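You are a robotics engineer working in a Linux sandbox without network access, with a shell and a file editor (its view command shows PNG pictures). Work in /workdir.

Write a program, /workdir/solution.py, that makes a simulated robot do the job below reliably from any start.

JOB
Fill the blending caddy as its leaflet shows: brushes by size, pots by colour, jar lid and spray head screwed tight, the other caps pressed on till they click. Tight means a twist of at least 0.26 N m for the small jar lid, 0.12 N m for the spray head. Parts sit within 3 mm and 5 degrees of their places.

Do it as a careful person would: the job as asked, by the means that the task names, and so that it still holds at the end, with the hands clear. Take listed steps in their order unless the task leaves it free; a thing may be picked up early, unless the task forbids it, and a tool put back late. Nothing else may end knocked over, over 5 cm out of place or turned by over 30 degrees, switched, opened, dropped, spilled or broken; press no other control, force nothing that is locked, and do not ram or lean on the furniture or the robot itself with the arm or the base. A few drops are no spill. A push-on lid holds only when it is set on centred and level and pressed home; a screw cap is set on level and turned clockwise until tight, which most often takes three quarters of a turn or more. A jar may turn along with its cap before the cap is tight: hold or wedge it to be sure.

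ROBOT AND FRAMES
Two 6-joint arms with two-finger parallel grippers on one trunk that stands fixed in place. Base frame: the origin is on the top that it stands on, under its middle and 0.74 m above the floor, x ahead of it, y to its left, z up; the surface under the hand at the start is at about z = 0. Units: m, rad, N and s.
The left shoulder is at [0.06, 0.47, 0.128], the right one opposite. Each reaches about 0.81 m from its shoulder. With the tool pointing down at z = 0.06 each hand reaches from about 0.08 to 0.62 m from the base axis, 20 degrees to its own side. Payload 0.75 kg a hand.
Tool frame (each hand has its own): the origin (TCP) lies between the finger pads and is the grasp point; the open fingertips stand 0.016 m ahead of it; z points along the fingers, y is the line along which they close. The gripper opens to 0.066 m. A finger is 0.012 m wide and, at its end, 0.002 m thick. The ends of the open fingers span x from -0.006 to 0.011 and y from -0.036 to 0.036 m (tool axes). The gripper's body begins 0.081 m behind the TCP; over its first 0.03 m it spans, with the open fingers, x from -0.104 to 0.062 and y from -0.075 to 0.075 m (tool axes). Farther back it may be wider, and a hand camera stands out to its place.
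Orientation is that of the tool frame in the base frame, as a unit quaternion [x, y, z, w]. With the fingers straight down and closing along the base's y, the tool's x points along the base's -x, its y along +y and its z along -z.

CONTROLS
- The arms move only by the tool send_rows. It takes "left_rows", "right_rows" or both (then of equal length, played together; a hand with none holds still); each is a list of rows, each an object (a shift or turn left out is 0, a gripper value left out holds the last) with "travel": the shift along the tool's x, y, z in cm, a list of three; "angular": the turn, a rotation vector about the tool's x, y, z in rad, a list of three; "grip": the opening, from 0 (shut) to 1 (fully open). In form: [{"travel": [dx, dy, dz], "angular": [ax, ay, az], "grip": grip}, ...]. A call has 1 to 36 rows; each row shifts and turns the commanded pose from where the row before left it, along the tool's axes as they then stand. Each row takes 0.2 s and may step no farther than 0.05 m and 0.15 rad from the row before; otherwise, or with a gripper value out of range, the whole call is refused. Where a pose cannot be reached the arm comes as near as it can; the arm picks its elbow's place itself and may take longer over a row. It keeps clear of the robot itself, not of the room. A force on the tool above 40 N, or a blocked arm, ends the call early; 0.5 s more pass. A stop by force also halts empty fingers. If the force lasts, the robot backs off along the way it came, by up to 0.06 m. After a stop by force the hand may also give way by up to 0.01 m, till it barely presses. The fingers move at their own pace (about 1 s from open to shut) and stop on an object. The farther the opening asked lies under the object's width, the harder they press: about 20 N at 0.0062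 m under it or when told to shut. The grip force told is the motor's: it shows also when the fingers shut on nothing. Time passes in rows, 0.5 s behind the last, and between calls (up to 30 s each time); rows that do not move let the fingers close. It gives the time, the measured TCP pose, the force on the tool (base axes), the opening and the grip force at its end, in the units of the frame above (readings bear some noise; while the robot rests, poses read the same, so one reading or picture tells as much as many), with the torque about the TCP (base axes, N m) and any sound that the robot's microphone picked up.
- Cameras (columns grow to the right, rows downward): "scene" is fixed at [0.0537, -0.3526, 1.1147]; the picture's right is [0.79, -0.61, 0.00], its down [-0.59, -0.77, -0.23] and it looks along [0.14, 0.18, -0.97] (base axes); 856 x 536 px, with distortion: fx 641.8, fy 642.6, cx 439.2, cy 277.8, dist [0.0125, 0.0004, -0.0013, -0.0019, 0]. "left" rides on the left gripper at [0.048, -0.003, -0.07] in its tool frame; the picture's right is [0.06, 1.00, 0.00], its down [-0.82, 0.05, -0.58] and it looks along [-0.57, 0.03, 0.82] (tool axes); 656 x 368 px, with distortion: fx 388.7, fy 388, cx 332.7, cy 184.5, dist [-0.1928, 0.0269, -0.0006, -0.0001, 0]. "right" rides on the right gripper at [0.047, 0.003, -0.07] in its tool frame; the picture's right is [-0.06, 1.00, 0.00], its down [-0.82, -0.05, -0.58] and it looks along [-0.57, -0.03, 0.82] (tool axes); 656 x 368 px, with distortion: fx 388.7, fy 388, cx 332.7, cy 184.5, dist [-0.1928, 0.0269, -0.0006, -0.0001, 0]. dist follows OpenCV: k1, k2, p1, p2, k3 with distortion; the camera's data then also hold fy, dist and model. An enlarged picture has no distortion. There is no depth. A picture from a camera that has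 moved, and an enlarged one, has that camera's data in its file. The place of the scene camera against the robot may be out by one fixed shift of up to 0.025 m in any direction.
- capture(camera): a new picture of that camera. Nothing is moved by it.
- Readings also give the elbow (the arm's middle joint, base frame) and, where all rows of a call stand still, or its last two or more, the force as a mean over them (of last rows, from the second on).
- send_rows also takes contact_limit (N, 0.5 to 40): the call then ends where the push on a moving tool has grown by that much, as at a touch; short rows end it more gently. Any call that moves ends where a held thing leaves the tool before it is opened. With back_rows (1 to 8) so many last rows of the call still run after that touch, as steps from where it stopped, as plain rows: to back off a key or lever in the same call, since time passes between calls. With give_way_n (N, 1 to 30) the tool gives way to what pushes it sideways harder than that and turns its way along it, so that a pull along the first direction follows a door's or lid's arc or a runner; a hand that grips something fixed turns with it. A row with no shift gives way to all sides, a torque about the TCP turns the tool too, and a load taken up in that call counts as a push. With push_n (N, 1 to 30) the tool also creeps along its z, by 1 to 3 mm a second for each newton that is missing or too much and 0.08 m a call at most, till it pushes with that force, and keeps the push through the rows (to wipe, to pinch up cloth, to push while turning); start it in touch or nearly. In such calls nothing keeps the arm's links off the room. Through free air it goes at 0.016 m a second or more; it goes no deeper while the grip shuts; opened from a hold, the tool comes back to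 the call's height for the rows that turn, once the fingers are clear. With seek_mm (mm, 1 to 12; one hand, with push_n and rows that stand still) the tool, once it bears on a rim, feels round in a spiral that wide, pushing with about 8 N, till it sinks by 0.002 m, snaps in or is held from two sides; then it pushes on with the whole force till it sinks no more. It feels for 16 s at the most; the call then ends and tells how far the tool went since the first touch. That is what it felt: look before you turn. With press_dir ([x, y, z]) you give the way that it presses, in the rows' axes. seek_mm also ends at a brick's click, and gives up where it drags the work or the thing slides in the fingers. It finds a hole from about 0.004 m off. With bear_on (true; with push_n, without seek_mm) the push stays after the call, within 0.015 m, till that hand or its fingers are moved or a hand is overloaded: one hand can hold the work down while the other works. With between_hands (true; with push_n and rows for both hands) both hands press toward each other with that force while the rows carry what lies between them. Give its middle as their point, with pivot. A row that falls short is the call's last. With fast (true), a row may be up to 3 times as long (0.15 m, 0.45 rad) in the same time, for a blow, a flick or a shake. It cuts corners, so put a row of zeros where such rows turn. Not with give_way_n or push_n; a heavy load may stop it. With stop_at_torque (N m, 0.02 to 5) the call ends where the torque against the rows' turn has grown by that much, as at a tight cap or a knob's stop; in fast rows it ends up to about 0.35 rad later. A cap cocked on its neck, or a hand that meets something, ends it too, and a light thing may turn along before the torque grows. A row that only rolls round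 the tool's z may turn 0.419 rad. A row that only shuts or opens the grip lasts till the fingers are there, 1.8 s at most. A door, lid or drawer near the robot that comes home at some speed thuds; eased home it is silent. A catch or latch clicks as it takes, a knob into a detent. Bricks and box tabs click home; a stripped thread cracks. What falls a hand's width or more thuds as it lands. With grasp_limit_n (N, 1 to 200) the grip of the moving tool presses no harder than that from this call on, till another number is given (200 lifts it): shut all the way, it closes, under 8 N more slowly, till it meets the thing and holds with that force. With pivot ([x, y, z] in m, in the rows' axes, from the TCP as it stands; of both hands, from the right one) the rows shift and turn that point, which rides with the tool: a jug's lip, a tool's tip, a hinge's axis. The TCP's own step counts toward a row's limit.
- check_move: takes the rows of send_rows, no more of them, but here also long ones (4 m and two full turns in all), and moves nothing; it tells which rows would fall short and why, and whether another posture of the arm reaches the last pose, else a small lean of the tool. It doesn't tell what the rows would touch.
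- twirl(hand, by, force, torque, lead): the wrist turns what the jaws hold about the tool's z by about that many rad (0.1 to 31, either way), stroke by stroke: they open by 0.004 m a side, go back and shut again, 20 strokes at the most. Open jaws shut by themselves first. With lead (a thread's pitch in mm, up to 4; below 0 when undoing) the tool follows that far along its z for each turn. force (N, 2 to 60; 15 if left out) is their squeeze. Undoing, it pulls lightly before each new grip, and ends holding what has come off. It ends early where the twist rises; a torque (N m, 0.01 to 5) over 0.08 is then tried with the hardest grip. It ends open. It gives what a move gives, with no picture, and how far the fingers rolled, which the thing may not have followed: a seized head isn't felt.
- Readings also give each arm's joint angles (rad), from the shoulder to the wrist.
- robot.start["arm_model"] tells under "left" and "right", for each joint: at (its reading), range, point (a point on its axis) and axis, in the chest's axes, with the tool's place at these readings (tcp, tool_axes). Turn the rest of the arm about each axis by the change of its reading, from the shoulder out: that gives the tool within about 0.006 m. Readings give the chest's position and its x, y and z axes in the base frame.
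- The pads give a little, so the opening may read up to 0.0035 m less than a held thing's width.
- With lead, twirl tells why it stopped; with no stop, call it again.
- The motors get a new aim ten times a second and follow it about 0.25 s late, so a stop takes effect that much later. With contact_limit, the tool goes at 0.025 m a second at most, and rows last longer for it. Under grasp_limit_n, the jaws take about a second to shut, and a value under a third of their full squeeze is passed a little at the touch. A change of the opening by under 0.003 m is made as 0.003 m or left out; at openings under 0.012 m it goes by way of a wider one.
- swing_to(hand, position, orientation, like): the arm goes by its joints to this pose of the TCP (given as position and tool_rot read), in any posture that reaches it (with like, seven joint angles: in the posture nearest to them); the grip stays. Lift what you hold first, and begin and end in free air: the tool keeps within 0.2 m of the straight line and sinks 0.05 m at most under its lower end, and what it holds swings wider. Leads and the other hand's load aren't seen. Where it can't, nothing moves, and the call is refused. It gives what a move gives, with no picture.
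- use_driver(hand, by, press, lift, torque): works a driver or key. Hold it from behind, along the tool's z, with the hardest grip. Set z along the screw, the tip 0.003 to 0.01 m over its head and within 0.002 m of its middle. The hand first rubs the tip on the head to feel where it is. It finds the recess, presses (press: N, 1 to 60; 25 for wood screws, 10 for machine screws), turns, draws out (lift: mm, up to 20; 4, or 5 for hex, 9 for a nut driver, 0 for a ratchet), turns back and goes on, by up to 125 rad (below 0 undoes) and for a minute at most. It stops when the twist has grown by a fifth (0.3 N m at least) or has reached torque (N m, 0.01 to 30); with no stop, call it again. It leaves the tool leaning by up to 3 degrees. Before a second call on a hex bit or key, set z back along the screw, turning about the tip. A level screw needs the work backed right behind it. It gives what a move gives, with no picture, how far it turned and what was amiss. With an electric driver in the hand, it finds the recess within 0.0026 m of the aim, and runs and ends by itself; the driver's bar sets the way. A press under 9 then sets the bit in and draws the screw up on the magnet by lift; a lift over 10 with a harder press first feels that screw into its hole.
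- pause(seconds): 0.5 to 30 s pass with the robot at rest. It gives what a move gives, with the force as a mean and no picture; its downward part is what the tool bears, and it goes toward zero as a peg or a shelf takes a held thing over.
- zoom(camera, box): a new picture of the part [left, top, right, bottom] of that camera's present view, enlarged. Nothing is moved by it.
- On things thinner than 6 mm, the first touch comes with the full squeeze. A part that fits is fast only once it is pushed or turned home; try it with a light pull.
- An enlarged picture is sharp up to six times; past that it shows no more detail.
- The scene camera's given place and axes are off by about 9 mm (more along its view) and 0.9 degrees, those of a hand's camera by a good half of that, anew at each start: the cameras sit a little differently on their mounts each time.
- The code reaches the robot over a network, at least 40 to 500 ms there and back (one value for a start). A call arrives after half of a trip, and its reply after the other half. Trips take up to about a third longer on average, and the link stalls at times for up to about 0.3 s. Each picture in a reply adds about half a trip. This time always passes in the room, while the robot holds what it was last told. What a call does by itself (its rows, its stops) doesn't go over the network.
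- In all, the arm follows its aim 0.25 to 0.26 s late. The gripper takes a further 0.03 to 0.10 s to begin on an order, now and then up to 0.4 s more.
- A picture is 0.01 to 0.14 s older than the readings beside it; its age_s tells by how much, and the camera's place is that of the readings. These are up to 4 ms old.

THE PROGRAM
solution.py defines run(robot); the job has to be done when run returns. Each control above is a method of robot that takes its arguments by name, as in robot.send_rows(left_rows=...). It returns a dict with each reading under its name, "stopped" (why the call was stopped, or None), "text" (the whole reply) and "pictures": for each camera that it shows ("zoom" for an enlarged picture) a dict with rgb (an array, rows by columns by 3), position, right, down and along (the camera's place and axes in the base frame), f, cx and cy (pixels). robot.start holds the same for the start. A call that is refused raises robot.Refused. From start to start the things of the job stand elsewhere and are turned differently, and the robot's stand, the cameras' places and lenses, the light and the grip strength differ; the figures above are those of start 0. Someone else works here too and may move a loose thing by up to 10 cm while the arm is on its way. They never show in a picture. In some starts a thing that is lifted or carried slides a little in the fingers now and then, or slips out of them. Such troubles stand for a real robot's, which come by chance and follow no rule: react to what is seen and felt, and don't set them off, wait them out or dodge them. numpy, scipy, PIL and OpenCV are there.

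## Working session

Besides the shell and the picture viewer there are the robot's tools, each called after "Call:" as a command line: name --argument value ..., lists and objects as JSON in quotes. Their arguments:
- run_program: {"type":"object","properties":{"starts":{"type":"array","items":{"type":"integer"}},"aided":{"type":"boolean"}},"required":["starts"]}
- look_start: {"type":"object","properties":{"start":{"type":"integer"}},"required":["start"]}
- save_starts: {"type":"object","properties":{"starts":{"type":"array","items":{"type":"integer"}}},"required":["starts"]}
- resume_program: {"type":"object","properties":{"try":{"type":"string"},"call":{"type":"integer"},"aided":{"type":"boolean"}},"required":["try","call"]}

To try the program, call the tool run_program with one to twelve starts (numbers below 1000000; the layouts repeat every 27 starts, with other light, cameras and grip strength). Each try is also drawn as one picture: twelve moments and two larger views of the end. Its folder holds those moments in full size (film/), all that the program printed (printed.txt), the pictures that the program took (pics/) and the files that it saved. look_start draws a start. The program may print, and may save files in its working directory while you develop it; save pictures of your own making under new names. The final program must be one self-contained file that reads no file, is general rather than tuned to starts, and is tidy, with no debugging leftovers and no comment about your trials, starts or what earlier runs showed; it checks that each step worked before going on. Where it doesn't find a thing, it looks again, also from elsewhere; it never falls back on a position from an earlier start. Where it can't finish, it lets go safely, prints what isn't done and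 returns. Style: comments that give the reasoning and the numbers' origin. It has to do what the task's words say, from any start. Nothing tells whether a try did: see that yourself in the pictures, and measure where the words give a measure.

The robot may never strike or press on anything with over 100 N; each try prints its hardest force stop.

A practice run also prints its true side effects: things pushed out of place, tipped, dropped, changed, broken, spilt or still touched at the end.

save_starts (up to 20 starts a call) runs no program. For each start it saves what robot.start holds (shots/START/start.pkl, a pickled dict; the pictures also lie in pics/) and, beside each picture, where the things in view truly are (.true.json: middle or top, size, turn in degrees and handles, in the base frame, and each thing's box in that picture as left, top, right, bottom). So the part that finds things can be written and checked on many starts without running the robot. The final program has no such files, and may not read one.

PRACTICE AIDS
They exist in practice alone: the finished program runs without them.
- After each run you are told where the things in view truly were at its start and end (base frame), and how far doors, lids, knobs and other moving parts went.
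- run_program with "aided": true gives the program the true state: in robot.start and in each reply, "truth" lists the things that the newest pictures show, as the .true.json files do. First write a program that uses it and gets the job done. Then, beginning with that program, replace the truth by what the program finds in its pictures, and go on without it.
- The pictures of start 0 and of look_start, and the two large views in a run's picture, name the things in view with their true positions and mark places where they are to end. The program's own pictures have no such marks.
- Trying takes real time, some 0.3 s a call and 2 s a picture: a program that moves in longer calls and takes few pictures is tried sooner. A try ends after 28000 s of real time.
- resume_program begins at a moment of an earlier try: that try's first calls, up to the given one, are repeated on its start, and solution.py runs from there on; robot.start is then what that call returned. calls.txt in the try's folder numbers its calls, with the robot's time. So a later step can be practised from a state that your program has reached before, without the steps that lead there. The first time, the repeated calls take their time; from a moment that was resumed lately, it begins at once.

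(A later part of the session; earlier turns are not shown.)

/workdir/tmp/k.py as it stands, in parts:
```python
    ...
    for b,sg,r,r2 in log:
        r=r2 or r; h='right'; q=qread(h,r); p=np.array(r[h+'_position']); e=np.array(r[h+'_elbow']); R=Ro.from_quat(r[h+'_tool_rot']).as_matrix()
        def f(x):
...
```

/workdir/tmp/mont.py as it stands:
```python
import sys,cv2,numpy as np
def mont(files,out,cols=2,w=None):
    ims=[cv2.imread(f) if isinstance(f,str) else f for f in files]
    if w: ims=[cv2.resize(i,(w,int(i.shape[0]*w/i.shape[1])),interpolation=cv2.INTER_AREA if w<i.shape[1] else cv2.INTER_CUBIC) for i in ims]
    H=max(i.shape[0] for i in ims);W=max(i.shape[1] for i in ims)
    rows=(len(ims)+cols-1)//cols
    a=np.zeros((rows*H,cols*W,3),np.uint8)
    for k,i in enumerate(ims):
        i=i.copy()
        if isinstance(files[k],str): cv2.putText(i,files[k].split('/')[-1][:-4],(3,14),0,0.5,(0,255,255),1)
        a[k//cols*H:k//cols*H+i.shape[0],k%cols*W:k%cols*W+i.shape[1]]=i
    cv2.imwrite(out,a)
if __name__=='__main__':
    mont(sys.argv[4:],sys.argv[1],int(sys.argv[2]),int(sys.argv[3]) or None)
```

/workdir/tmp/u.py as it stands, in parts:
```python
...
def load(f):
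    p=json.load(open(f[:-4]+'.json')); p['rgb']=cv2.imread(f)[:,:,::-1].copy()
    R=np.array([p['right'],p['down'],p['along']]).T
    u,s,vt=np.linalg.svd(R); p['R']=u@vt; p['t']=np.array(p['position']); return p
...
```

```bash
mkdir -p /workdir/src /workdir/dev; cd /workdir
cat > src/10_head.py <<'E'
"""Fill the blending caddy as its leaflet shows."""
import itertools

import cv2
import numpy as np
from scipy.optimize import least_squares
from scipy.spatial.transform import Rotation

MM = 1e-3
DEG = np.pi / 180
X, Y, Z = np.eye(3)


class Trouble(Exception):
    """A step did not work out; the text says what was seen or felt."""


# ------------------------------------------------------------------------------------------------
# Poses are 4 x 4 matrices. Nearly everything takes stacks of them, so that many are tried at once.
# ------------------------------------------------------------------------------------------------

def shift(offset):
    offset = np.asarray(offset, float)
    pose = np.broadcast_to(np.eye(4), offset.shape[:-1] + (4, 4)).copy()
    pose[..., :3, 3] = offset
    return pose


def turn(axis, angle):
    """Turn about the x, y or z axis (axis = 0, 1, 2)."""
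    angle = np.asarray(angle, float)
    pose = shift(np.zeros(angle.shape + (3,)))
    a, b = (axis + 1) % 3, (axis + 2) % 3
    pose[..., a, a] = pose[..., b, b] = np.cos(angle)
    pose[..., b, a] = np.sin(angle)
    pose[..., a, b] = -np.sin(angle)
    return pose


def twist(vector):
    """Pose from a rotation vector followed by a shift (six numbers)."""
    vector = np.asarray(vector, float)
    pose = shift(vector[..., 3:])
    pose[..., :3, :3] = Rotation.from_rotvec(vector[..., :3].reshape(-1, 3)).as_matrix().reshape(
        vector.shape[:-1] + (3, 3))
    return pose


def untwist(pose):
    turns = Rotation.from_matrix(pose[..., :3, :3].reshape(-1, 3, 3)).as_rotvec()
    return np.concatenate([turns.reshape(pose.shape[:-2] + (3,)), pose[..., :3, 3]], -1)


def inverse(pose):
    back = np.zeros_like(pose)
    back[..., :3, :3] = np.swapaxes(pose[..., :3, :3], -1, -2)
    back[..., :3, 3] = -(back[..., :3, :3] @ pose[..., :3, 3:])[..., 0]
    back[..., 3, 3] = 1
    return back


def moved(pose, points):
    """Points (n x 3) carried by one pose or by each of a stack."""
    return points @ np.swapaxes(pose[..., :3, :3], -1, -2) + pose[..., None, :3, 3]


def spot(pose, point):
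    return pose[..., :3, :3] @ np.asarray(point, float) + pose[..., :3, 3]


def length(vector):
    return np.linalg.norm(vector, axis=-1)


def unit(vector):
    return vector / (length(vector)[..., None] + 1e-12)


def angle_between(a, b):
    return np.arctan2(length(np.cross(a, b)), np.sum(a * b, -1))


def swing(a, b):
    """The shortest turn that takes direction a to direction b."""
    vector = unit(np.cross(a, b)) * angle_between(a, b)[..., None]
    return twist(np.concatenate([vector, 0 * vector], -1))


def about(point, pose):
    """The same turn, made about a point."""
    return shift(point) @ pose @ shift(-np.asarray(point))


def heading(vector):
    return np.arctan2(vector[..., 1], vector[..., 0])


def wrapped(angle):
    return (angle + np.pi) % (2 * np.pi) - np.pi


def grid(*axes):
    """All combinations of the given values, one per row."""
    return np.stack(np.meshgrid(*axes, indexing='ij'), -1).reshape(-1, len(axes)).astype(float)


def circle(count):
    angles = np.arange(count) * 2 * np.pi / count
    return np.c_[np.cos(angles), np.sin(angles), 0 * angles]


E
cat > src/20_arm.py <<'E'
# ------------------------------------------------------------------------------------------------
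# The arms
# ------------------------------------------------------------------------------------------------

# Link lengths and joint ranges of robot.start["arm_model"], for joint angles of zero with upper
# arm, forearm and hand all pointing up.
UPPER_ARM = np.array([0.05955, 0, 0.3])
FOREARM = 0.3
HAND = shift([0, 0, 0.1997]) @ twist([0, -0.0008, -0.0008, 0, 0, 0])
JOINT_LOW = np.array([-3.054, -1.815, 0.035, -3.054, 0.2, -3.054])  # wrist kept bent one way
JOINT_HIGH = np.array([3.054, 1.221, 3.106, 3.054, 2.199, 3.054])
JOINT_RESERVE = 0.05    # the command leads a joint by up to 0.04 rad and has to stay in range too
FULL_OPENING = 0.066

# Mass (kg), link number and centre of the moving links, as published for this make of arm.
LINK_MASSES = [(0.79, 1, [0.02, 0, 0.2]), (0.74, 3, [0, 0, 0.16]),
               (0.115, 4, [0, 0, 0.04]), (0.6, 5, [-0.012, 0, 0.11])]
# How far each joint gives way per N m, and how far friction lets it trail its command (rad; at
# the shoulder more with the load). Measured by approaching poses from both sides.
GIVE = np.array([4.3, 2.7, 3.5, 11.5, 9.5, 38]) * 1e-3
FRICTION_LAG = np.array([4.5, 6, 7.3, 2.3, 2, 4.5]) * 1e-3
FRICTION_LAG_PER_LOAD = np.array([0, 0.85, 0, 0, 0, 0]) * 1e-3
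MAX_ROWS = 36


def link_frames(angles):
    """The frame behind each of the six joints and that of the tool, from the shoulder."""
    waist = turn(2, angles[..., 0])
    upper = waist @ turn(1, angles[..., 1])
    elbow = upper @ shift(UPPER_ARM) @ turn(1, angles[..., 2])
    fore = elbow @ turn(2, angles[..., 3])
    wrist = fore @ shift(FOREARM * Z) @ turn(1, angles[..., 4])
    roll = wrist @ turn(2, angles[..., 5])
    return np.stack([waist, upper, elbow, fore, wrist, roll, roll @ HAND], -3)


def joint_axes(frames):
    """A point on each joint's axis, and the axis."""
    axes = [frames[..., joint, :3, axis] for joint, axis in enumerate((2, 1, 1, 2, 1, 2))]
    return frames[..., :6, :3, 3], np.stack(axes, -2)


def joint_torques(frames, point, force, moment=0 * Z):
    """What a force at a point and a moment amount to at each joint."""
    pivots, axes = joint_axes(frames)
    return np.sum(axes * (np.cross(point[..., None, :] - pivots, force) + moment), -1)


def weight_torques(frames):
    return sum(joint_torques(frames, spot(frames[..., link, :, :], centre), -9.81 * mass * Z)
               * (np.arange(6) <= link) for mass, link, centre in LINK_MASSES)


def solve_angles(tool):
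    """Joint angles, elbow up, for a tool pose from the shoulder; NaN where it is out of reach."""
    roll = tool @ inverse(HAND)
    wrist = roll[..., :3, 3]
    upper, kink = length(UPPER_ARM), np.arctan2(UPPER_ARM[0], UPPER_ARM[2])
    cosine = (length(wrist) ** 2 - upper ** 2 - FOREARM ** 2) / (2 * upper * FOREARM)
    bend = np.arccos(np.clip(cosine, -1, 1))
    waist = heading(wrist)
    shoulder = (np.arctan2(length(wrist[..., :2]), wrist[..., 2]) - kink
                - np.arctan2(FOREARM * np.sin(bend), upper + FOREARM * np.cos(bend)))
    rest = inverse(turn(2, waist) @ turn(1, shoulder + bend + kink)) @ roll
    angles = np.stack([waist, shoulder, bend + kink, heading(rest[..., :3, 2]),
                       np.arccos(np.clip(rest[..., 2, 2], -1, 1)),
                       np.arctan2(rest[..., 2, 1], -rest[..., 2, 0])], -1)
    # Nearly stretched (under 0.35 rad of bend), the arm can no longer be steered along its length.
    return np.where(bend[..., None] > 0.35, angles, np.nan)


class Arm:
    """One arm, steered by its true joint angles.

    The motors' readings are off by constant angles, and the joints sag and trail their command.
    Calibration (see Job.calibrate) gives the first; the second is added to every command, and
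    what is left over after a move is learnt for the next one.
    """

    # Expected size of what calibration finds: joint offsets, flexing per N m at shoulder and
    # elbow, the camera on its mount (turn, shift) and the arm on the table (turn, shift).
    SPREAD = np.r_[[0.04] * 6, [0.001] * 2, [0.008] * 3, [0.006] * 3, [0.002] * 3, [0.003] * 3]

    def __init__(self, robot, name):
        self.robot, self.name = robot, name
        side = 1 if name == 'left' else -1
        self.shoulder = shift([0.06, 0.47 * side, 0.128])
        self.signs = np.array([-side, 1, 1, -side, 1, -side])    # the left arm is a mirror image
        self.held = None            # the part in the fingers
        self.grasp = None           # its pose in the tool frame
        self.sent = None            # the commanded pose, which the rows are relative to
        self.sides = np.zeros(6)    # the way each joint last moved
        self.trim = np.zeros((6, 2))    # learnt lag of each joint, moving backward and forward
        self.doubt = np.zeros((6, 2, 2)) + np.eye(2) * 0.003 ** 2
        self.sounds = ''
        self.calibrate(np.zeros(len(self.SPREAD)))
        self.take_readings(robot.start)
        self.goal = self.angles
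        self.stated_mount = inverse(self.stated_tool(self.readings)) @ stated_camera(
            robot.start['pictures'][name])

    # -- geometry --

    def calibrate(self, errors):
        self.errors = errors
        self.offsets = errors[:6]
        self.flex = np.r_[0, errors[6:8], 0, 0, 0]
        self.mount_error = twist(errors[8:14])
        self.base = self.shoulder @ twist(errors[14:20])

    def true_angles(self, readings):
        angles = readings + self.offsets
        return angles + self.flex * weight_torques(link_frames(angles))

    def tool_at(self, angles):
        return self.base @ link_frames(angles)[..., 6, :, :]

    def stated_tool(self, readings):
        return self.shoulder @ link_frames(readings)[..., 6, :, :]

    def in_range(self, angles):
        readings = angles - self.offsets
        return np.all((readings > JOINT_LOW + JOINT_RESERVE) & (readings < JOINT_HIGH - JOINT_RESERVE), -1)

    def angles_for(self, tool):
        """True joint angles for true tool poses; NaN where the arm cannot take them."""
        angles = solve_angles(inverse(self.base) @ tool)
        angles = wrapped(angles - self.offsets) + self.offsets
        return np.where(self.in_range(angles)[..., None], angles, np.nan)

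    @property
    def angles(self):
        return self.true_angles(self.readings)

    @property
    def tool(self):
        return self.tool_at(self.angles)

    @property
    def mount(self):
        return self.stated_mount @ self.mount_error

    # -- talking to the robot --

    def take_readings(self, reply):
        """Joint readings come in steps of 0.1 degree; the TCP's 0.1 mm steps sharpen them."""
        coarse = np.array(reply[self.name + '_joint angles'])[[0, 1, 3, 4, 5, 6]] * self.signs
        frames = self.shoulder @ link_frames(coarse)
        pivots, axes = joint_axes(frames)
        lever = np.cross(axes, frames[6, :3, 3] - pivots).T
        miss = np.array(reply[self.name + '_position']) - frames[6, :3, 3]
        self.readings = coarse + lever.T @ np.linalg.solve(lever @ lever.T + 0.06 ** 2 * np.eye(3), miss)
        self.opening = reply[self.name + '_gripper_width']
        self.force = np.array(reply[self.name + '_ft_force'])
        self.moment = np.array(reply[self.name + '_moment'])

    def commands(self, path, sides, load=None):
        """Motor commands that bring the joints to these angles and let the tool bear a load."""
        frames = link_frames(path)
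        weight = weight_torques(frames)
        torque = -weight
        if load is not None:
            torque = torque + joint_torques(frames, frames[..., 6, :3, 3], load[:3], load[3:])
        lag = sides * (FRICTION_LAG + FRICTION_LAG_PER_LOAD * abs(torque))
        learnt = self.trim.mean(1) + sides * np.diff(self.trim)[:, 0] / 2
        return path - self.offsets - self.flex * weight + GIVE * torque + lag + learnt

    def take_hold(self):
        """Command the pose that the arm is in. After a stop the commanded pose isn't known."""
        self.goal = self.angles
        command = self.commands(self.goal, 0 * self.sides)
        pose = self.stated_tool(command)
        like = np.insert(command * self.signs, 2, 0)
        try:
            reply = self.robot.swing_to(hand=self.name, position=pose[:3, 3].tolist(), like=like.tolist(),
                                        orientation=Rotation.from_matrix(pose[:3, :3]).as_quat().tolist())
        except self.robot.Refused as refusal:
            raise Trouble(f'the {self.name} arm takes no command: {refusal}')
        self.sent = pose
        self.take_readings(reply)

    def send(self, commands, grips=None, **options):
        """Send motor commands, one per row, in as many calls as it takes."""
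        if self.sent is None:
            self.take_hold()
        rows, last = [], self.sent
        for index, pose in enumerate(self.stated_tool(commands)):
            step = untwist(inverse(last) @ pose)
            pieces = int(max(length(step[:3]) / 0.148, length(step[3:]) / 0.049)) + 1
            for piece in range(1, pieces + 1):
                part = untwist(inverse(twist(step * (piece - 1) / pieces)) @ twist(step * piece / pieces))
                rows.append({'travel': (part[3:] * 100).tolist(), 'angular': part[:3].tolist()})
                if grips is not None:
                    rows[-1]['grip'] = float(np.clip(grips[index] / FULL_OPENING, 0, 1))
            last = pose
        for first in range(0, len(rows), MAX_ROWS):
            self.sent = None
            reply = self.robot.send_rows(**{self.name + '_rows': rows[first:first + MAX_ROWS]}, **options)
            self.take_readings(reply)
            self.text = reply['text']
            if reply['stopped']:
                raise Trouble(f'the {self.name} arm was stopped: {reply["stopped"]}')
        self.sent = last

    # -- moving --

    def timed(self, path, speed):
        """One set of angles per row along a path, starting and ending gently."""
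        steps = untwist(inverse(self.tool_at(path[:-1])) @ self.tool_at(path[1:]))
        rows = np.max([length(steps[:, 3:]) / 0.035, length(steps[:, :3]) / 0.135,
                       abs(np.diff(path, axis=0)).max(1) / 0.16], 0) / speed
        along = np.r_[0, np.cumsum(rows + 1e-9)]
        count = int(np.ceil(along[-1] + min(2, along[-1])))
        pace = np.minimum(np.minimum(np.arange(1, count + 1), np.arange(count, 0, -1)), 3)
        marks = np.cumsum(pace) / pace.sum() * along[-1]
        return np.stack([np.interp(marks, along, column) for column in path.T], 1)

    def follow(self, *legs, speed=1.0, opening=None, load=None, free=True):
        """Go along paths in joint space, slowing down between them.

        A free move ends with the command in the middle of the friction band, where the joints
        don't creep, and what it misses is learnt. A move into contact is left pressing.
        """
        if self.sent is None:
            self.take_hold()
        start = self.angles
        path = np.vstack([self.timed(leg, speed) for leg in legs])
        sides, anchor = [], start
        for angles in path:
            going = abs(angles - anchor) > 3e-4
            self.sides = np.where(going, np.sign(angles - anchor), self.sides)
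            anchor = np.where(going, angles, anchor)
            sides.append(self.sides * (anchor != start))
        driven = sides[-1] != 0
        commands = self.commands(path, np.array(sides), load)
        if free:
            commands = np.vstack([commands, commands[-1], commands[-1],
                                  self.commands(path[-1], 0 * self.sides, load)])
        self.goal = path[-1]
        self.send(commands, None if opening is None else [opening] * len(commands))
        if free:
            self.learn(abs(np.diff(np.vstack([start, path]), axis=0)).sum(0), driven)

    def learn(self, travel, driven):
        """A Kalman step for each joint's lag; it changes along the way, alike for both senses."""
        miss = self.goal - self.angles
        if abs(miss).max() > 0.03:
            self.sent = None
            raise Trouble(f'the {self.name} arm fell short by {abs(miss).max():.3f} rad')
        for joint in np.flatnonzero(driven):
            side = int(self.sides[joint] > 0)
            kept = np.exp(-travel[joint] / 0.5)
            doubt = kept * self.doubt[joint] + (1 - kept) * 0.002 ** 2 * np.array([[1, .3], [.3, 1]])
            doubt += 0.0004 ** 2 * np.eye(2)
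            gain = doubt[side] / (doubt[side, side] + 0.0003 ** 2)
            self.trim[joint] += gain * miss[joint]
            self.doubt[joint] = doubt - np.outer(gain, doubt[side])

    def line(self, *poses, start=None):
        """The joint path that takes the tool straight from pose to pose."""
        start = self.angles if start is None else start
        tools, last = [], self.tool_at(start)
        for pose in poses:
            step = untwist(inverse(last) @ pose)
            count = int(max(length(step[:3]) / 0.03, length(step[3:]) / 0.006)) + 1
            tools.append(last @ twist(np.arange(1, count + 1)[:, None] / count * step))
            last = pose
        path = np.vstack([start, self.angles_for(np.concatenate(tools))])
        if not abs(np.diff(path, axis=0)).max() < 0.35:
            raise Trouble(f'the {self.name} arm cannot go straight there')
        return path

    def settle(self, pose, point=0 * Z, within=0.35 * MM):
        """Go straight to a pose and correct until a point of the tool frame is that near its place."""
        for _ in range(5):
            miss = spot(pose, point) - spot(self.tool, point)
            if length(miss * [1, 1, 0.5]) < within and length(untwist(inverse(pose) @ self.tool)[:3]) < 0.006:
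                break
            self.follow(self.line(pose), speed=0.5)

    def grip(self, opening, **options):
        """Move the fingers only, and wait for them."""
        if self.sent is None:
            self.take_hold()
        row = {'grip': float(np.clip(opening / FULL_OPENING, 0, 1))}
        reply = self.robot.send_rows(**{self.name + '_rows': [row]}, **options)
        self.take_readings(reply)
        self.text = reply['text']
        if reply['stopped']:
            self.sent = None


E
cat > src/30_view.py <<'E'
# ------------------------------------------------------------------------------------------------
# Pictures, and fitting the edges of a known shape to them
# ------------------------------------------------------------------------------------------------

def stated_camera(picture):
    pose = shift(picture['position'])
    left, _, right = np.linalg.svd(np.array([picture['right'], picture['down'], picture['along']]).T)
    pose[:3, :3] = left @ right
    return pose


def finger_section(z, opening):
    """The x range and the inner and outer y of a finger, a wedge, at this z of the tool frame."""
    back = 0.016 - z
    return (-0.004 - 0.213 * back, 0.009 + 0.373 * back,
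            opening / 2, opening / 2 + np.minimum(0.002 + 0.386 * back, 0.024))


class View:
    """A picture of a hand camera, with the true place of the camera."""

    def __init__(self, picture, arm):
        self.rgb = np.ascontiguousarray(picture['rgb'][..., :3])
        self.size = np.array(self.rgb.shape[1::-1])
        self.focal = np.array([picture['f'], picture.get('fy', picture['f'])])
        self.centre = np.array([picture['cx'], picture['cy']])
        self.dist = picture.get('dist', [0] * 5)
        self.stated = stated_camera(picture)
        self.arm, self.readings, self.opening = arm, arm.readings, arm.opening
        self.place()

    def place(self):
        """Work out the camera's true pose from the arm's present calibration."""
        arm = self.arm
        self.pose = (arm.tool_at(arm.true_angles(self.readings)) @ inverse(arm.stated_tool(self.readings))
                     @ self.stated @ arm.mount_error)
        self.tool = self.pose @ inverse(arm.mount)
        self.eye = self.pose[:3, 3]
        self.fingers = np.zeros(self.rgb.shape[:2], np.uint8)
        for side in (-1, 1):
            outline = []
            for z in np.linspace(0.016, -0.06, 20):
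                low, high, inner, outer = finger_section(z, self.opening)
                outline += [[x, side * y, z + MM] for x in np.linspace(low - MM, high + MM, 5)
                            for y in (inner - 0.6 * MM + 0.06 * (0.016 - z), outer + 1.5 * MM)]
            self.paint(self.fingers, moved(self.tool, np.array(outline)), 1)

    def pixels(self, points):
        """Pixel and depth of points of the world. Far outside the picture the lens model is capped."""
        local = (points - self.eye) @ self.pose[:3, :3]
        depth = local[..., 2]
        x, y = (local[..., axis] / np.maximum(depth, 1e-4) for axis in (0, 1))
        k1, k2, p1, p2, _ = self.dist
        r2 = np.minimum(x * x + y * y, 2.2)
        gain = 1 + k1 * r2 + k2 * r2 * r2
        skew = 2 * np.clip(p1 * y + p2 * x, -0.01, 0.01)
        bent = np.stack([x * (gain + skew) + p2 * r2, y * (gain + skew) + p1 * r2], -1)
        return np.clip(self.centre + self.focal * bent, -2e4, 2e4), depth

    def paint(self, canvas, points, value):
        """Fill the outline of a convex body."""
        pixels, depth = self.pixels(points)
        if np.sum(depth > 0.005) > 2:
            cv2.fillConvexPoly(canvas, cv2.convexHull(np.rint(pixels[depth > 0.005]).astype(np.int32)), value)

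    def lookup(self, image, pixels):
        index = np.clip(np.rint(pixels).astype(int), 0, self.size - 1)
        return image[index[..., 1], index[..., 0]]

    def shows(self, pixels):
        """Whether pixels lie in the picture and beside the fingers."""
        return np.all((pixels > 2) & (pixels < self.size - 3), -1) & (self.lookup(self.fingers, pixels) == 0)

    def nearest(self, bodies):
        """A rough depth picture of convex bodies, each given by points on it."""
        depth = np.full(self.rgb.shape[:2], 9, np.float32)
        ranges = [float(self.pixels(points.mean(0))[1]) for points in bodies]
        for index in np.argsort(ranges)[::-1]:
            self.paint(depth, bodies[index], ranges[index])
        return cv2.erode(depth, np.ones((5, 5), np.uint8))

    def smooth(self, blur):
        return cv2.GaussianBlur(self.rgb.astype(np.float32), (0, 0), blur)


def sample(image, pixels):
    """Values of an image between its pixels."""
    flat = pixels.reshape(-1, 2).astype(np.float32)
    flat = np.vstack([flat, np.zeros((-len(flat) % 1024, 2), np.float32)]).reshape(-1, 1024, 2)
    values = cv2.remap(image, flat, None, cv2.INTER_LINEAR, borderMode=cv2.BORDER_REPLICATE)
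    return values.reshape((-1,) + image.shape[2:])[:pixels.size // 2].reshape(pixels.shape[:-1] + image.shape[2:])


class Edges:
    """Points on the edges of a shape, with the edge's direction there.

    sense is 1 where the picture has to be darker on the left of the edge, and 0 where it may be
    either. group tells the edges apart.
    """

    def __init__(self, pieces):
        self.points = np.vstack([piece[0] for piece in pieces])
        self.along = np.vstack([np.broadcast_to(piece[1], np.shape(piece[0])) for piece in pieces])
        self.sense = np.concatenate([np.full(len(piece[0]), piece[2]) for piece in pieces])
        self.group = np.concatenate([np.full(len(piece[0]), index) for index, piece in enumerate(pieces)])

    def seen_from(self, view, pose, depths=None):
        """Pixels, the direction across the edge in the picture, and which points are in sight."""
        pixels, depth = view.pixels(moved(pose, self.points))
        ahead = unit(view.pixels(moved(pose, self.points + 1e-4 * self.along))[0] - pixels)
        visible = view.shows(pixels) & (depth > 0.02)
        if depths is not None:
            visible &= view.lookup(depths, pixels) > depth
        return pixels, np.stack([-ahead[..., 1], ahead[..., 0]], -1), visible


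def contrast(before, after, sense):
    """How much of an edge lies between two colours, whatever the brightness of the picture."""
    change = (after - before) / (0.5 * (after + before).mean(-1, keepdims=True) + 20)
    return np.where(sense > 0, change.mean(-1), np.sqrt(np.mean(change ** 2, -1)))


def score_poses(view, edges, poses, blur, depths=None):
    """For each pose, how many of the edge points lie on an edge of the picture."""
    image = view.smooth(blur)
    scores = []
    for first in range(0, len(poses), 1000):
        pixels, across, visible = edges.seen_from(view, poses[first:first + 1000], depths)
        strength = contrast(sample(image, pixels - blur * across), sample(image, pixels + blur * across),
                            edges.sense)
        scores.append(np.sum(np.tanh(strength / 0.1) * visible, 1))
    return np.concatenate(scores)


class Fit:
    """The pose of a shape that puts its edges on those of some pictures.

    spread says how far the pose may be from the one expected: turns about and shifts along the
    shape's own axes, next to zero for what is known. reaches (pixels) go from coarse to fine.
    """

    def __init__(self, views, shape, pose, spread, reaches=(6, 3, 2, 1.5), expected=None, blockers=()):
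        self.pose = pose
        expected = pose if expected is None else expected
        prior = np.diag(1 / np.maximum(spread, 1e-6) ** 2)
        sights = [(view, view.smooth(0.7), view.nearest(blockers) if len(blockers) else None) for view in views]
        for reach in reaches:
            found = [self.search(view, image, depths, shape, reach) for view, image, depths in sights]
            slope, offsets, strengths, self.groups = (np.concatenate(part) for part in zip(*found))
            drift = untwist(inverse(expected) @ self.pose)
            step = np.zeros(6)
            for width in np.geomspace(reach, max(reach / 4, 0.5), 6):
                misses = offsets - (slope @ step)[:, None]
                merit = np.tanh(strengths / 0.08) / (1 + (misses / width) ** 2) ** 2
                pick = np.arange(len(merit)), merit.argmax(1)
                weights = merit[pick] / 0.5 ** 2    # edges are found to about half a pixel
                self.information = slope.T @ (slope * weights[:, None])
                step = np.linalg.solve(self.information + prior, slope.T @ (weights * offsets[pick]) - prior @ drift)
            self.pose = self.pose @ twist(step)
        self.hits = np.any((abs(offsets - (slope @ step)[:, None]) < 0.9) & (strengths > 0), 1)
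        self.count = int(self.hits.sum())
        self.share = self.count / max(len(self.hits), 1)
        self.covariance = np.linalg.inv(self.information + prior)

    def search(self, view, image, depths, shape, reach):
        """Look across each edge for the three clearest changes of colour."""
        edges = shape.edges(spot(inverse(self.pose), view.eye))
        pixels, across, visible = edges.seen_from(view, self.pose, depths)
        points, pixels, across = edges.points[visible], pixels[visible], across[visible]
        if not len(points):
            return np.zeros((0, 6)), np.zeros((0, 3)), np.zeros((0, 3)), np.zeros(0, int)
        gradient = np.stack([np.sum((view.pixels(moved(self.pose, points + 1e-5 * axis))[0] - pixels) * across, 1)
                             for axis in np.eye(3)], 1) / 1e-5
        steps = np.arange(-reach - 1.5, reach + 1.6, 0.5)
        line = pixels[:, None] + steps[:, None] * across[:, None]
        aside = across[:, None, ::-1] * [1, -1]
        colours = sum(sample(image, line + side * aside) for side in (-1.2, 0, 1.2)) / 3
        strength = contrast(colours[:, :-2], colours[:, 2:], edges.sense[visible, None])
        before, peak, after = strength[:, :-2], strength[:, 1:-1], strength[:, 2:]
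        offsets = steps[2:-2] + 0.25 * (after - before) / np.maximum(2 * peak - before - after, 1e-6)
        floor = np.maximum(0.018, 0.2 * strength.max(1, keepdims=True))
        peak = np.where((peak >= before) & (peak > after) & (peak > floor), peak, 0)
        best = np.argsort(-peak, 1)[:, :3]
        strengths = np.take_along_axis(peak, best, 1)
        return (np.c_[np.cross(points, gradient), gradient], np.take_along_axis(offsets, best, 1) * (strengths > 0),
                strengths, edges.group[visible])


class Plan:
    """A level piece of the world, to redraw pictures on as if seen from straight above."""

    def __init__(self, low, high, step):
        self.low, self.step = np.array(low, float), step
        xs, ys = (np.arange(a, b, step) for a, b in zip(low, high))
        self.shape = len(xs), len(ys)
        self.cells = grid(xs, ys).reshape(self.shape + (2,))

    def redraw(self, view, height):
        """The picture on the plane at this height, and where it shows that plane."""
        pixels, depth = view.pixels(np.dstack([self.cells, np.full(self.shape, height)]))
        image = cv2.remap(view.rgb, pixels.astype(np.float32), None, cv2.INTER_LINEAR)
        return image.astype(np.float32), view.shows(pixels) & (depth > 0.02)


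E
```

```text
(no output)
```

```bash
cd /workdir
cat > src/40_shapes.py <<'E'
# ------------------------------------------------------------------------------------------------
# The caddy and its parts. Sizes were measured in close pictures and are given in millimetres.
# ------------------------------------------------------------------------------------------------

def ring_edge(centre, radius, sense=0, spacing=4 * MM):
    around = circle(max(14, int(2 * np.pi * radius / spacing)))
    return np.asarray(centre) + radius * around, np.cross(Z, around), sense


def straight_edge(start, end, spacing=4 * MM):
    start, end = np.asarray(start, float), np.asarray(end, float)
    count = max(2, int(length(end - start) / spacing))
    return start + (np.arange(count)[:, None] + 0.5) / count * (end - start), unit(end - start), 0


class Solid:
    """A box, or a cylinder along its z, by the pose of its middle and its half sizes."""

    def __init__(self, pose, half, cylinder=False):
        self.pose, self.half, self.cylinder = pose, np.array(half, float), cylinder
        base = circle(12) if cylinder else grid([-1, 1], [-1, 1], [0])
        self.corners = moved(pose, np.vstack([base + Z, base - Z]) * self.half)
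        self.low, self.high = self.corners.min(0), self.corners.max(0)

    def distance(self, points):
        local = abs((points - self.pose[:3, 3]) @ self.pose[:3, :3])
        if self.cylinder:
            local = np.stack([length(local[..., :2]), local[..., 2]], -1)
        beyond = local - self.half[-local.shape[-1]:]
        return length(np.maximum(beyond, 0)) + np.minimum(beyond.max(-1), 0)


def box(pose, low, high):
    low, high = np.array(low, float), np.array(high, float)
    return Solid(pose @ shift((low + high) / 2), (high - low) / 2)


def rod(start, end, radius):
    start, end = np.array(start, float), np.array(end, float)
    return Solid(shift((start + end) / 2) @ swing(Z, end - start + 1e-9), [radius, radius, length(end - start) / 2], True)


class Caddy:
    """The caddy's frame lies under its middle: x along the rows, y from the pots to the brushes."""

    TOP, FLOOR = 24 * MM, 10 * MM
    LOW, HIGH = np.array([-145, -96.5, 0]) * MM, np.array([145, 97.6, 24]) * MM
    # x, y and radius of each part's hole, as the leaflet assigns them
    HOLES = {name: np.array(hole) * MM for name, hole in {
        'white pot': (-99, -64.4, 20), 'teal pot': (-33, -64.4, 20),
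        'blue pot': (33, -64.4, 20), 'purple pot': (99, -64.4, 20),
        'bottle': (-90, 3.7, 19), 'jar': (0, 3.7, 25), 'cup': (90, 3.7, 25),
        'white brush': (-95.1, 75.7, 5.7), 'green brush': (-57.1, 75.7, 5.7),
        'blue brush': (-15.1, 75.7, 5.7), 'red brush': (33.9, 75.7, 5.7),
        'black brush': (89.9, 75.7, 5.7)}.items()}
    POSTS = np.array([[-129, 75.7, 0], [129, 75.7, 0]]) * MM
    SHOULDER, PIN_TOP = 74 * MM, 89 * MM

    def __init__(self):
        # A dark hole looks 0.33 mm smaller in radius than it is.
        pieces = [ring_edge([x, y, self.TOP], radius - 0.33 * MM, 1) for x, y, radius in self.HOLES.values()]
        (x0, y0, _), (x1, y1, z) = self.LOW, self.HIGH
        corners = np.array([[x0, y0, z], [x1, y0, z], [x1, y1, z], [x0, y1, z]])
        pieces += [straight_edge(a, b, 12 * MM) for a, b in zip(corners, np.roll(corners, 1, 0))]
        self.outline = Edges(pieces)

    def edges(self, eye):
        return self.outline

    def solids(self, pose):
        return [box(pose, self.LOW, self.HIGH)] + [
            rod(spot(pose, post + low * Z), spot(pose, post + high * Z), radius) for post in self.POSTS
            for low, high, radius in ((self.TOP, self.SHOULDER, 8 * MM), (self.SHOULDER, self.PIN_TOP, 4 * MM))]


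CADDY = Caddy()


E
cat > src/50_space.py <<'E'
# ------------------------------------------------------------------------------------------------
# Keeping clear of things
# ------------------------------------------------------------------------------------------------

def box_balls(low, high, pad):
    """Balls (x, y, z, radius) that stand for a box: large ones inside, small ones along its edges."""
    low, high = np.array(low), np.array(high)
    radius = (high - low).min() / 2
    inner = grid(*(np.linspace(a + radius, b - radius, int((b - a) / radius / 1.7 + 0.1) + 0) for a, b in zip(low, high)))
    outer = grid(*(np.linspace(a, b, int((b - a) / 0.02) + 2) for a, b in zip(low, high)))
    outer = outer[np.sum((outer == low) | (outer == high), 1) >= 2]
    return np.vstack([np.c_[inner, np.full(len(inner), radius + pad)], np.c_[outer, np.full(len(outer), pad)]])


# The gripper in its tool frame, measured in pictures: slide rail, camera, motor, second camera.
GRIPPER_BODY = np.vstack([
    box_balls([-0.025, -0.075, -0.1], [0.042, 0.075, -0.073], 3 * MM),
    box_balls([0.03, -0.011, -0.092], [0.063, 0.011, -0.068], 3 * MM),
    box_balls([-0.03, -0.03, -0.135], [0.03, 0.03, -0.1], 3 * MM),
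    box_balls([-0.11, -0.024, -0.14], [-0.025, 0.024, -0.093], 4 * MM)])
WRIST_BALLS = np.array([[0, 0, z, 0.042] for z in (-0.15, -0.175, -0.2)])
FOREARM_BALLS = np.array([[0, 0, z, 0.042] for z in np.linspace(0, 0.27, 10)])
UPPER_ARM_BALLS = np.array([[0, 0, z, 0.05] for z in np.linspace(0.1, 0.3, 6)] + [[0.06, 0, 0.3, 0.055]])
FAR = 0.03    # more room than this is no better


def finger_balls(opening):
    balls = []
    for z in (0.016, 0.009, 0.001, -0.008, -0.018, -0.029, -0.041, -0.053, -0.065):
        low, high, inner, outer = finger_section(z, opening)
        pad = 0.3 * MM + 0.03 * (0.016 - z)
        balls += [[x, side * y, z, pad] for side in (-1, 1) for y in (inner, outer)
                  for x in np.linspace(low, high, 2 if z > -0.005 else 4)]
    return np.array(balls)


def arm_solids(arm):
    """An arm as an obstacle for the other one."""
    frames = arm.base @ link_frames(arm.angles)
    shoulder, elbow, wrist, tool = frames[1, :3, 3], frames[2, :3, 3], frames[4, :3, 3], frames[6]
    reach = arm.opening / 2
    return [rod(shoulder, elbow, 0.07), rod(elbow, wrist, 0.045), rod(wrist, spot(tool, -0.1 * Z), 0.045),
            box(tool, [-0.025, -0.075, -0.1], [0.063, 0.075, -0.068]),
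            box(tool, [-0.11, -0.024, -0.14], [0, 0.024, -0.093])] + [
        box(tool, [low, -reach - width, z - 0.021], [high, reach + width, z])
        for z in (0.016, -0.005, -0.026, -0.047)
        for low, high, _, width in [finger_section(z - 0.021, 0)]]


class Space:
    """The room that an arm has, with its fingers at some opening and perhaps a part in them.

    cargo are balls in the tool frame. upright is the direction in the tool frame that has to keep
    pointing up, for things that could spill.
    """

    def __init__(self, arm, solids, opening, cargo=np.zeros((0, 4)), upright=None):
        self.arm, self.solids, self.upright = arm, solids, upright
        self.hand = np.vstack([GRIPPER_BODY, cargo, finger_balls(opening), WRIST_BALLS])
        self.bulky = len(GRIPPER_BODY) + len(cargo)
        self.radii = np.r_[self.hand[:, 3], FOREARM_BALLS[:, 3], UPPER_ARM_BALLS[:, 3]]

    def room(self, angles, floor=True):
        """The least distance to any obstacle for each set of angles; negative if it collides or is NaN.

        Without floor, the table only counts where it is hit: low grasps have to come close to it.
        """
        flat = np.reshape(angles, (-1, 6))
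        room = np.full(len(flat), -1.0)
        usable = np.flatnonzero(self.arm.in_range(flat))
        for first in range(0, len(usable), 500):
            room[usable[first:first + 500]] = self.measure(flat[usable[first:first + 500]], floor)
        return room.reshape(np.shape(angles)[:-1])

    def measure(self, angles, floor):
        frames = self.arm.base @ link_frames(angles)
        balls = np.concatenate([moved(frames[:, 6], self.hand[:, :3]), moved(frames[:, 3], FOREARM_BALLS[:, :3]),
                                moved(frames[:, 1], UPPER_ARM_BALLS[:, :3])], 1)
        gaps = balls[..., 2] - self.radii
        if not floor:
            gaps = np.where(gaps > 0, FAR, gaps)
        # The hand and its cargo against the arm's own forearm, a rod 0.03 m in radius.
        own = moved(inverse(frames[:, 3]) @ frames[:, 6], self.hand[:self.bulky, :3])
        own[..., 2] -= np.clip(own[..., 2], 0, FOREARM - 0.03)
        own = (length(own) - 0.03 - self.radii[:self.bulky]).min(1)
        low, high = (balls - self.radii[:, None]).min(1) - FAR, (balls + self.radii[:, None]).max(1) + FAR
        for solid in self.solids:
            near = np.flatnonzero(np.all((high > solid.low) & (low < solid.high), 1))
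            if len(near):
                reach = self.radii[:, None] + FAR
                which, ball = np.nonzero(np.all((balls[near] + reach > solid.low) & (balls[near] - reach < solid.high), 2))
                which = near[which]
                gaps[which, ball] = np.minimum(gaps[which, ball], solid.distance(balls[which, ball]) - self.radii[ball])
        return np.minimum(gaps.min(1), np.where(own > 0, FAR, own))

    def levelled(self, path):
        """The nearest postures with the cargo upright."""
        if self.upright is None:
            return path
        tools = self.arm.tool_at(path)
        return self.arm.angles_for(about(tools[..., :3, 3], swing(tools[..., :3, :3] @ self.upright, Z)) @ tools)

    def route(self, start, goal, margin=0.012):
        """Legs of a way through free air. Near its two ends it needs no more room than they have."""
        ends = np.array([start, goal])
        end_places, end_room = self.arm.tool_at(ends)[:, :3, 3], self.room(ends)

        def leg(a, b):
            path = np.linspace(a, b, int(span(a, b) / 0.008) + 2)
            path[1:-1] = self.levelled(path[1:-1]) if len(path) > 2 else path[1:-1]
            if not abs(np.diff(path, axis=0)).max() < 0.25:
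                return None
            away = length(self.arm.tool_at(path)[:, None, :3, 3] - end_places)
            needed = np.minimum(margin, (end_room - 1.5 * MM + 0.1 * away).min(1))
            clear = np.all(self.room(path[::5]) >= needed[::5]) and np.all(self.room(path) >= needed)
            return path if clear else None

        def straightened(stops):
            legs, at = [], 0
            while at < len(stops) - 1:
                for to in range(len(stops) - 1, at, -1):
                    path = leg(stops[at], stops[to])
                    if path is not None:
                        break
                else:
                    return None
                legs.append(path)
                at = to
            return legs

        # Straight, or over the top: both ends raised to one height.
        for height in np.arange(end_places[:, 2].min(), 0.46, 0.04):
            lift = shift(np.maximum(height - end_places[:, 2:], 0) * Z)
            raised = self.arm.angles_for(lift @ self.arm.tool_at(ends))
            legs = straightened([start, *raised[self.room(raised) > margin], goal])
            if legs:
                return legs
        # Else two trees of random stops grow toward each other.
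        rng = np.random.default_rng(0)
        trees = [[[start]], [[goal]]]
        for attempt in range(1500):
            mine, other = trees[attempt % 2], trees[1 - attempt % 2]
            stop = start + (goal - start) * rng.uniform(-0.1, 1.1, 6) + rng.normal(size=6) * rng.uniform(0.1, 0.9)
            branch = min(mine, key=lambda stops: span(stops[-1], stop))
            stop = self.levelled(branch[-1] + (stop - branch[-1]) * min(1, 0.3 / span(branch[-1], stop)))
            if self.room(stop) < 0 or leg(branch[-1], stop) is None:
                continue
            mine.append(branch + [stop])
            meet = min(other, key=lambda stops: span(stops[-1], stop))
            if leg(stop, meet[-1]) is not None:
                stops = mine[-1] + meet[::-1]
                legs = straightened(stops[::-1] if attempt % 2 else stops)
                if legs:
                    return legs
        raise Trouble(f'no free way for the {self.arm.name} arm')


def span(a, b):
    """About how far the hand's outermost parts move between two postures, in metres."""
    return length((a - b) * [0.5, 0.5, 0.4, 0.22, 0.22, 0.11])


E
python3 - <<'E'
import pickle,cv2,sys
sys.path.insert(0,'tmp')
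from mont import mont
import glob
fs=[f'shots/{s}/pics/000_right.png' for s in (0,1,3,7,9,12,13,20,26)]
mont(fs,'tmp/a.png',3,600)
E
```

```text
(no output)
```

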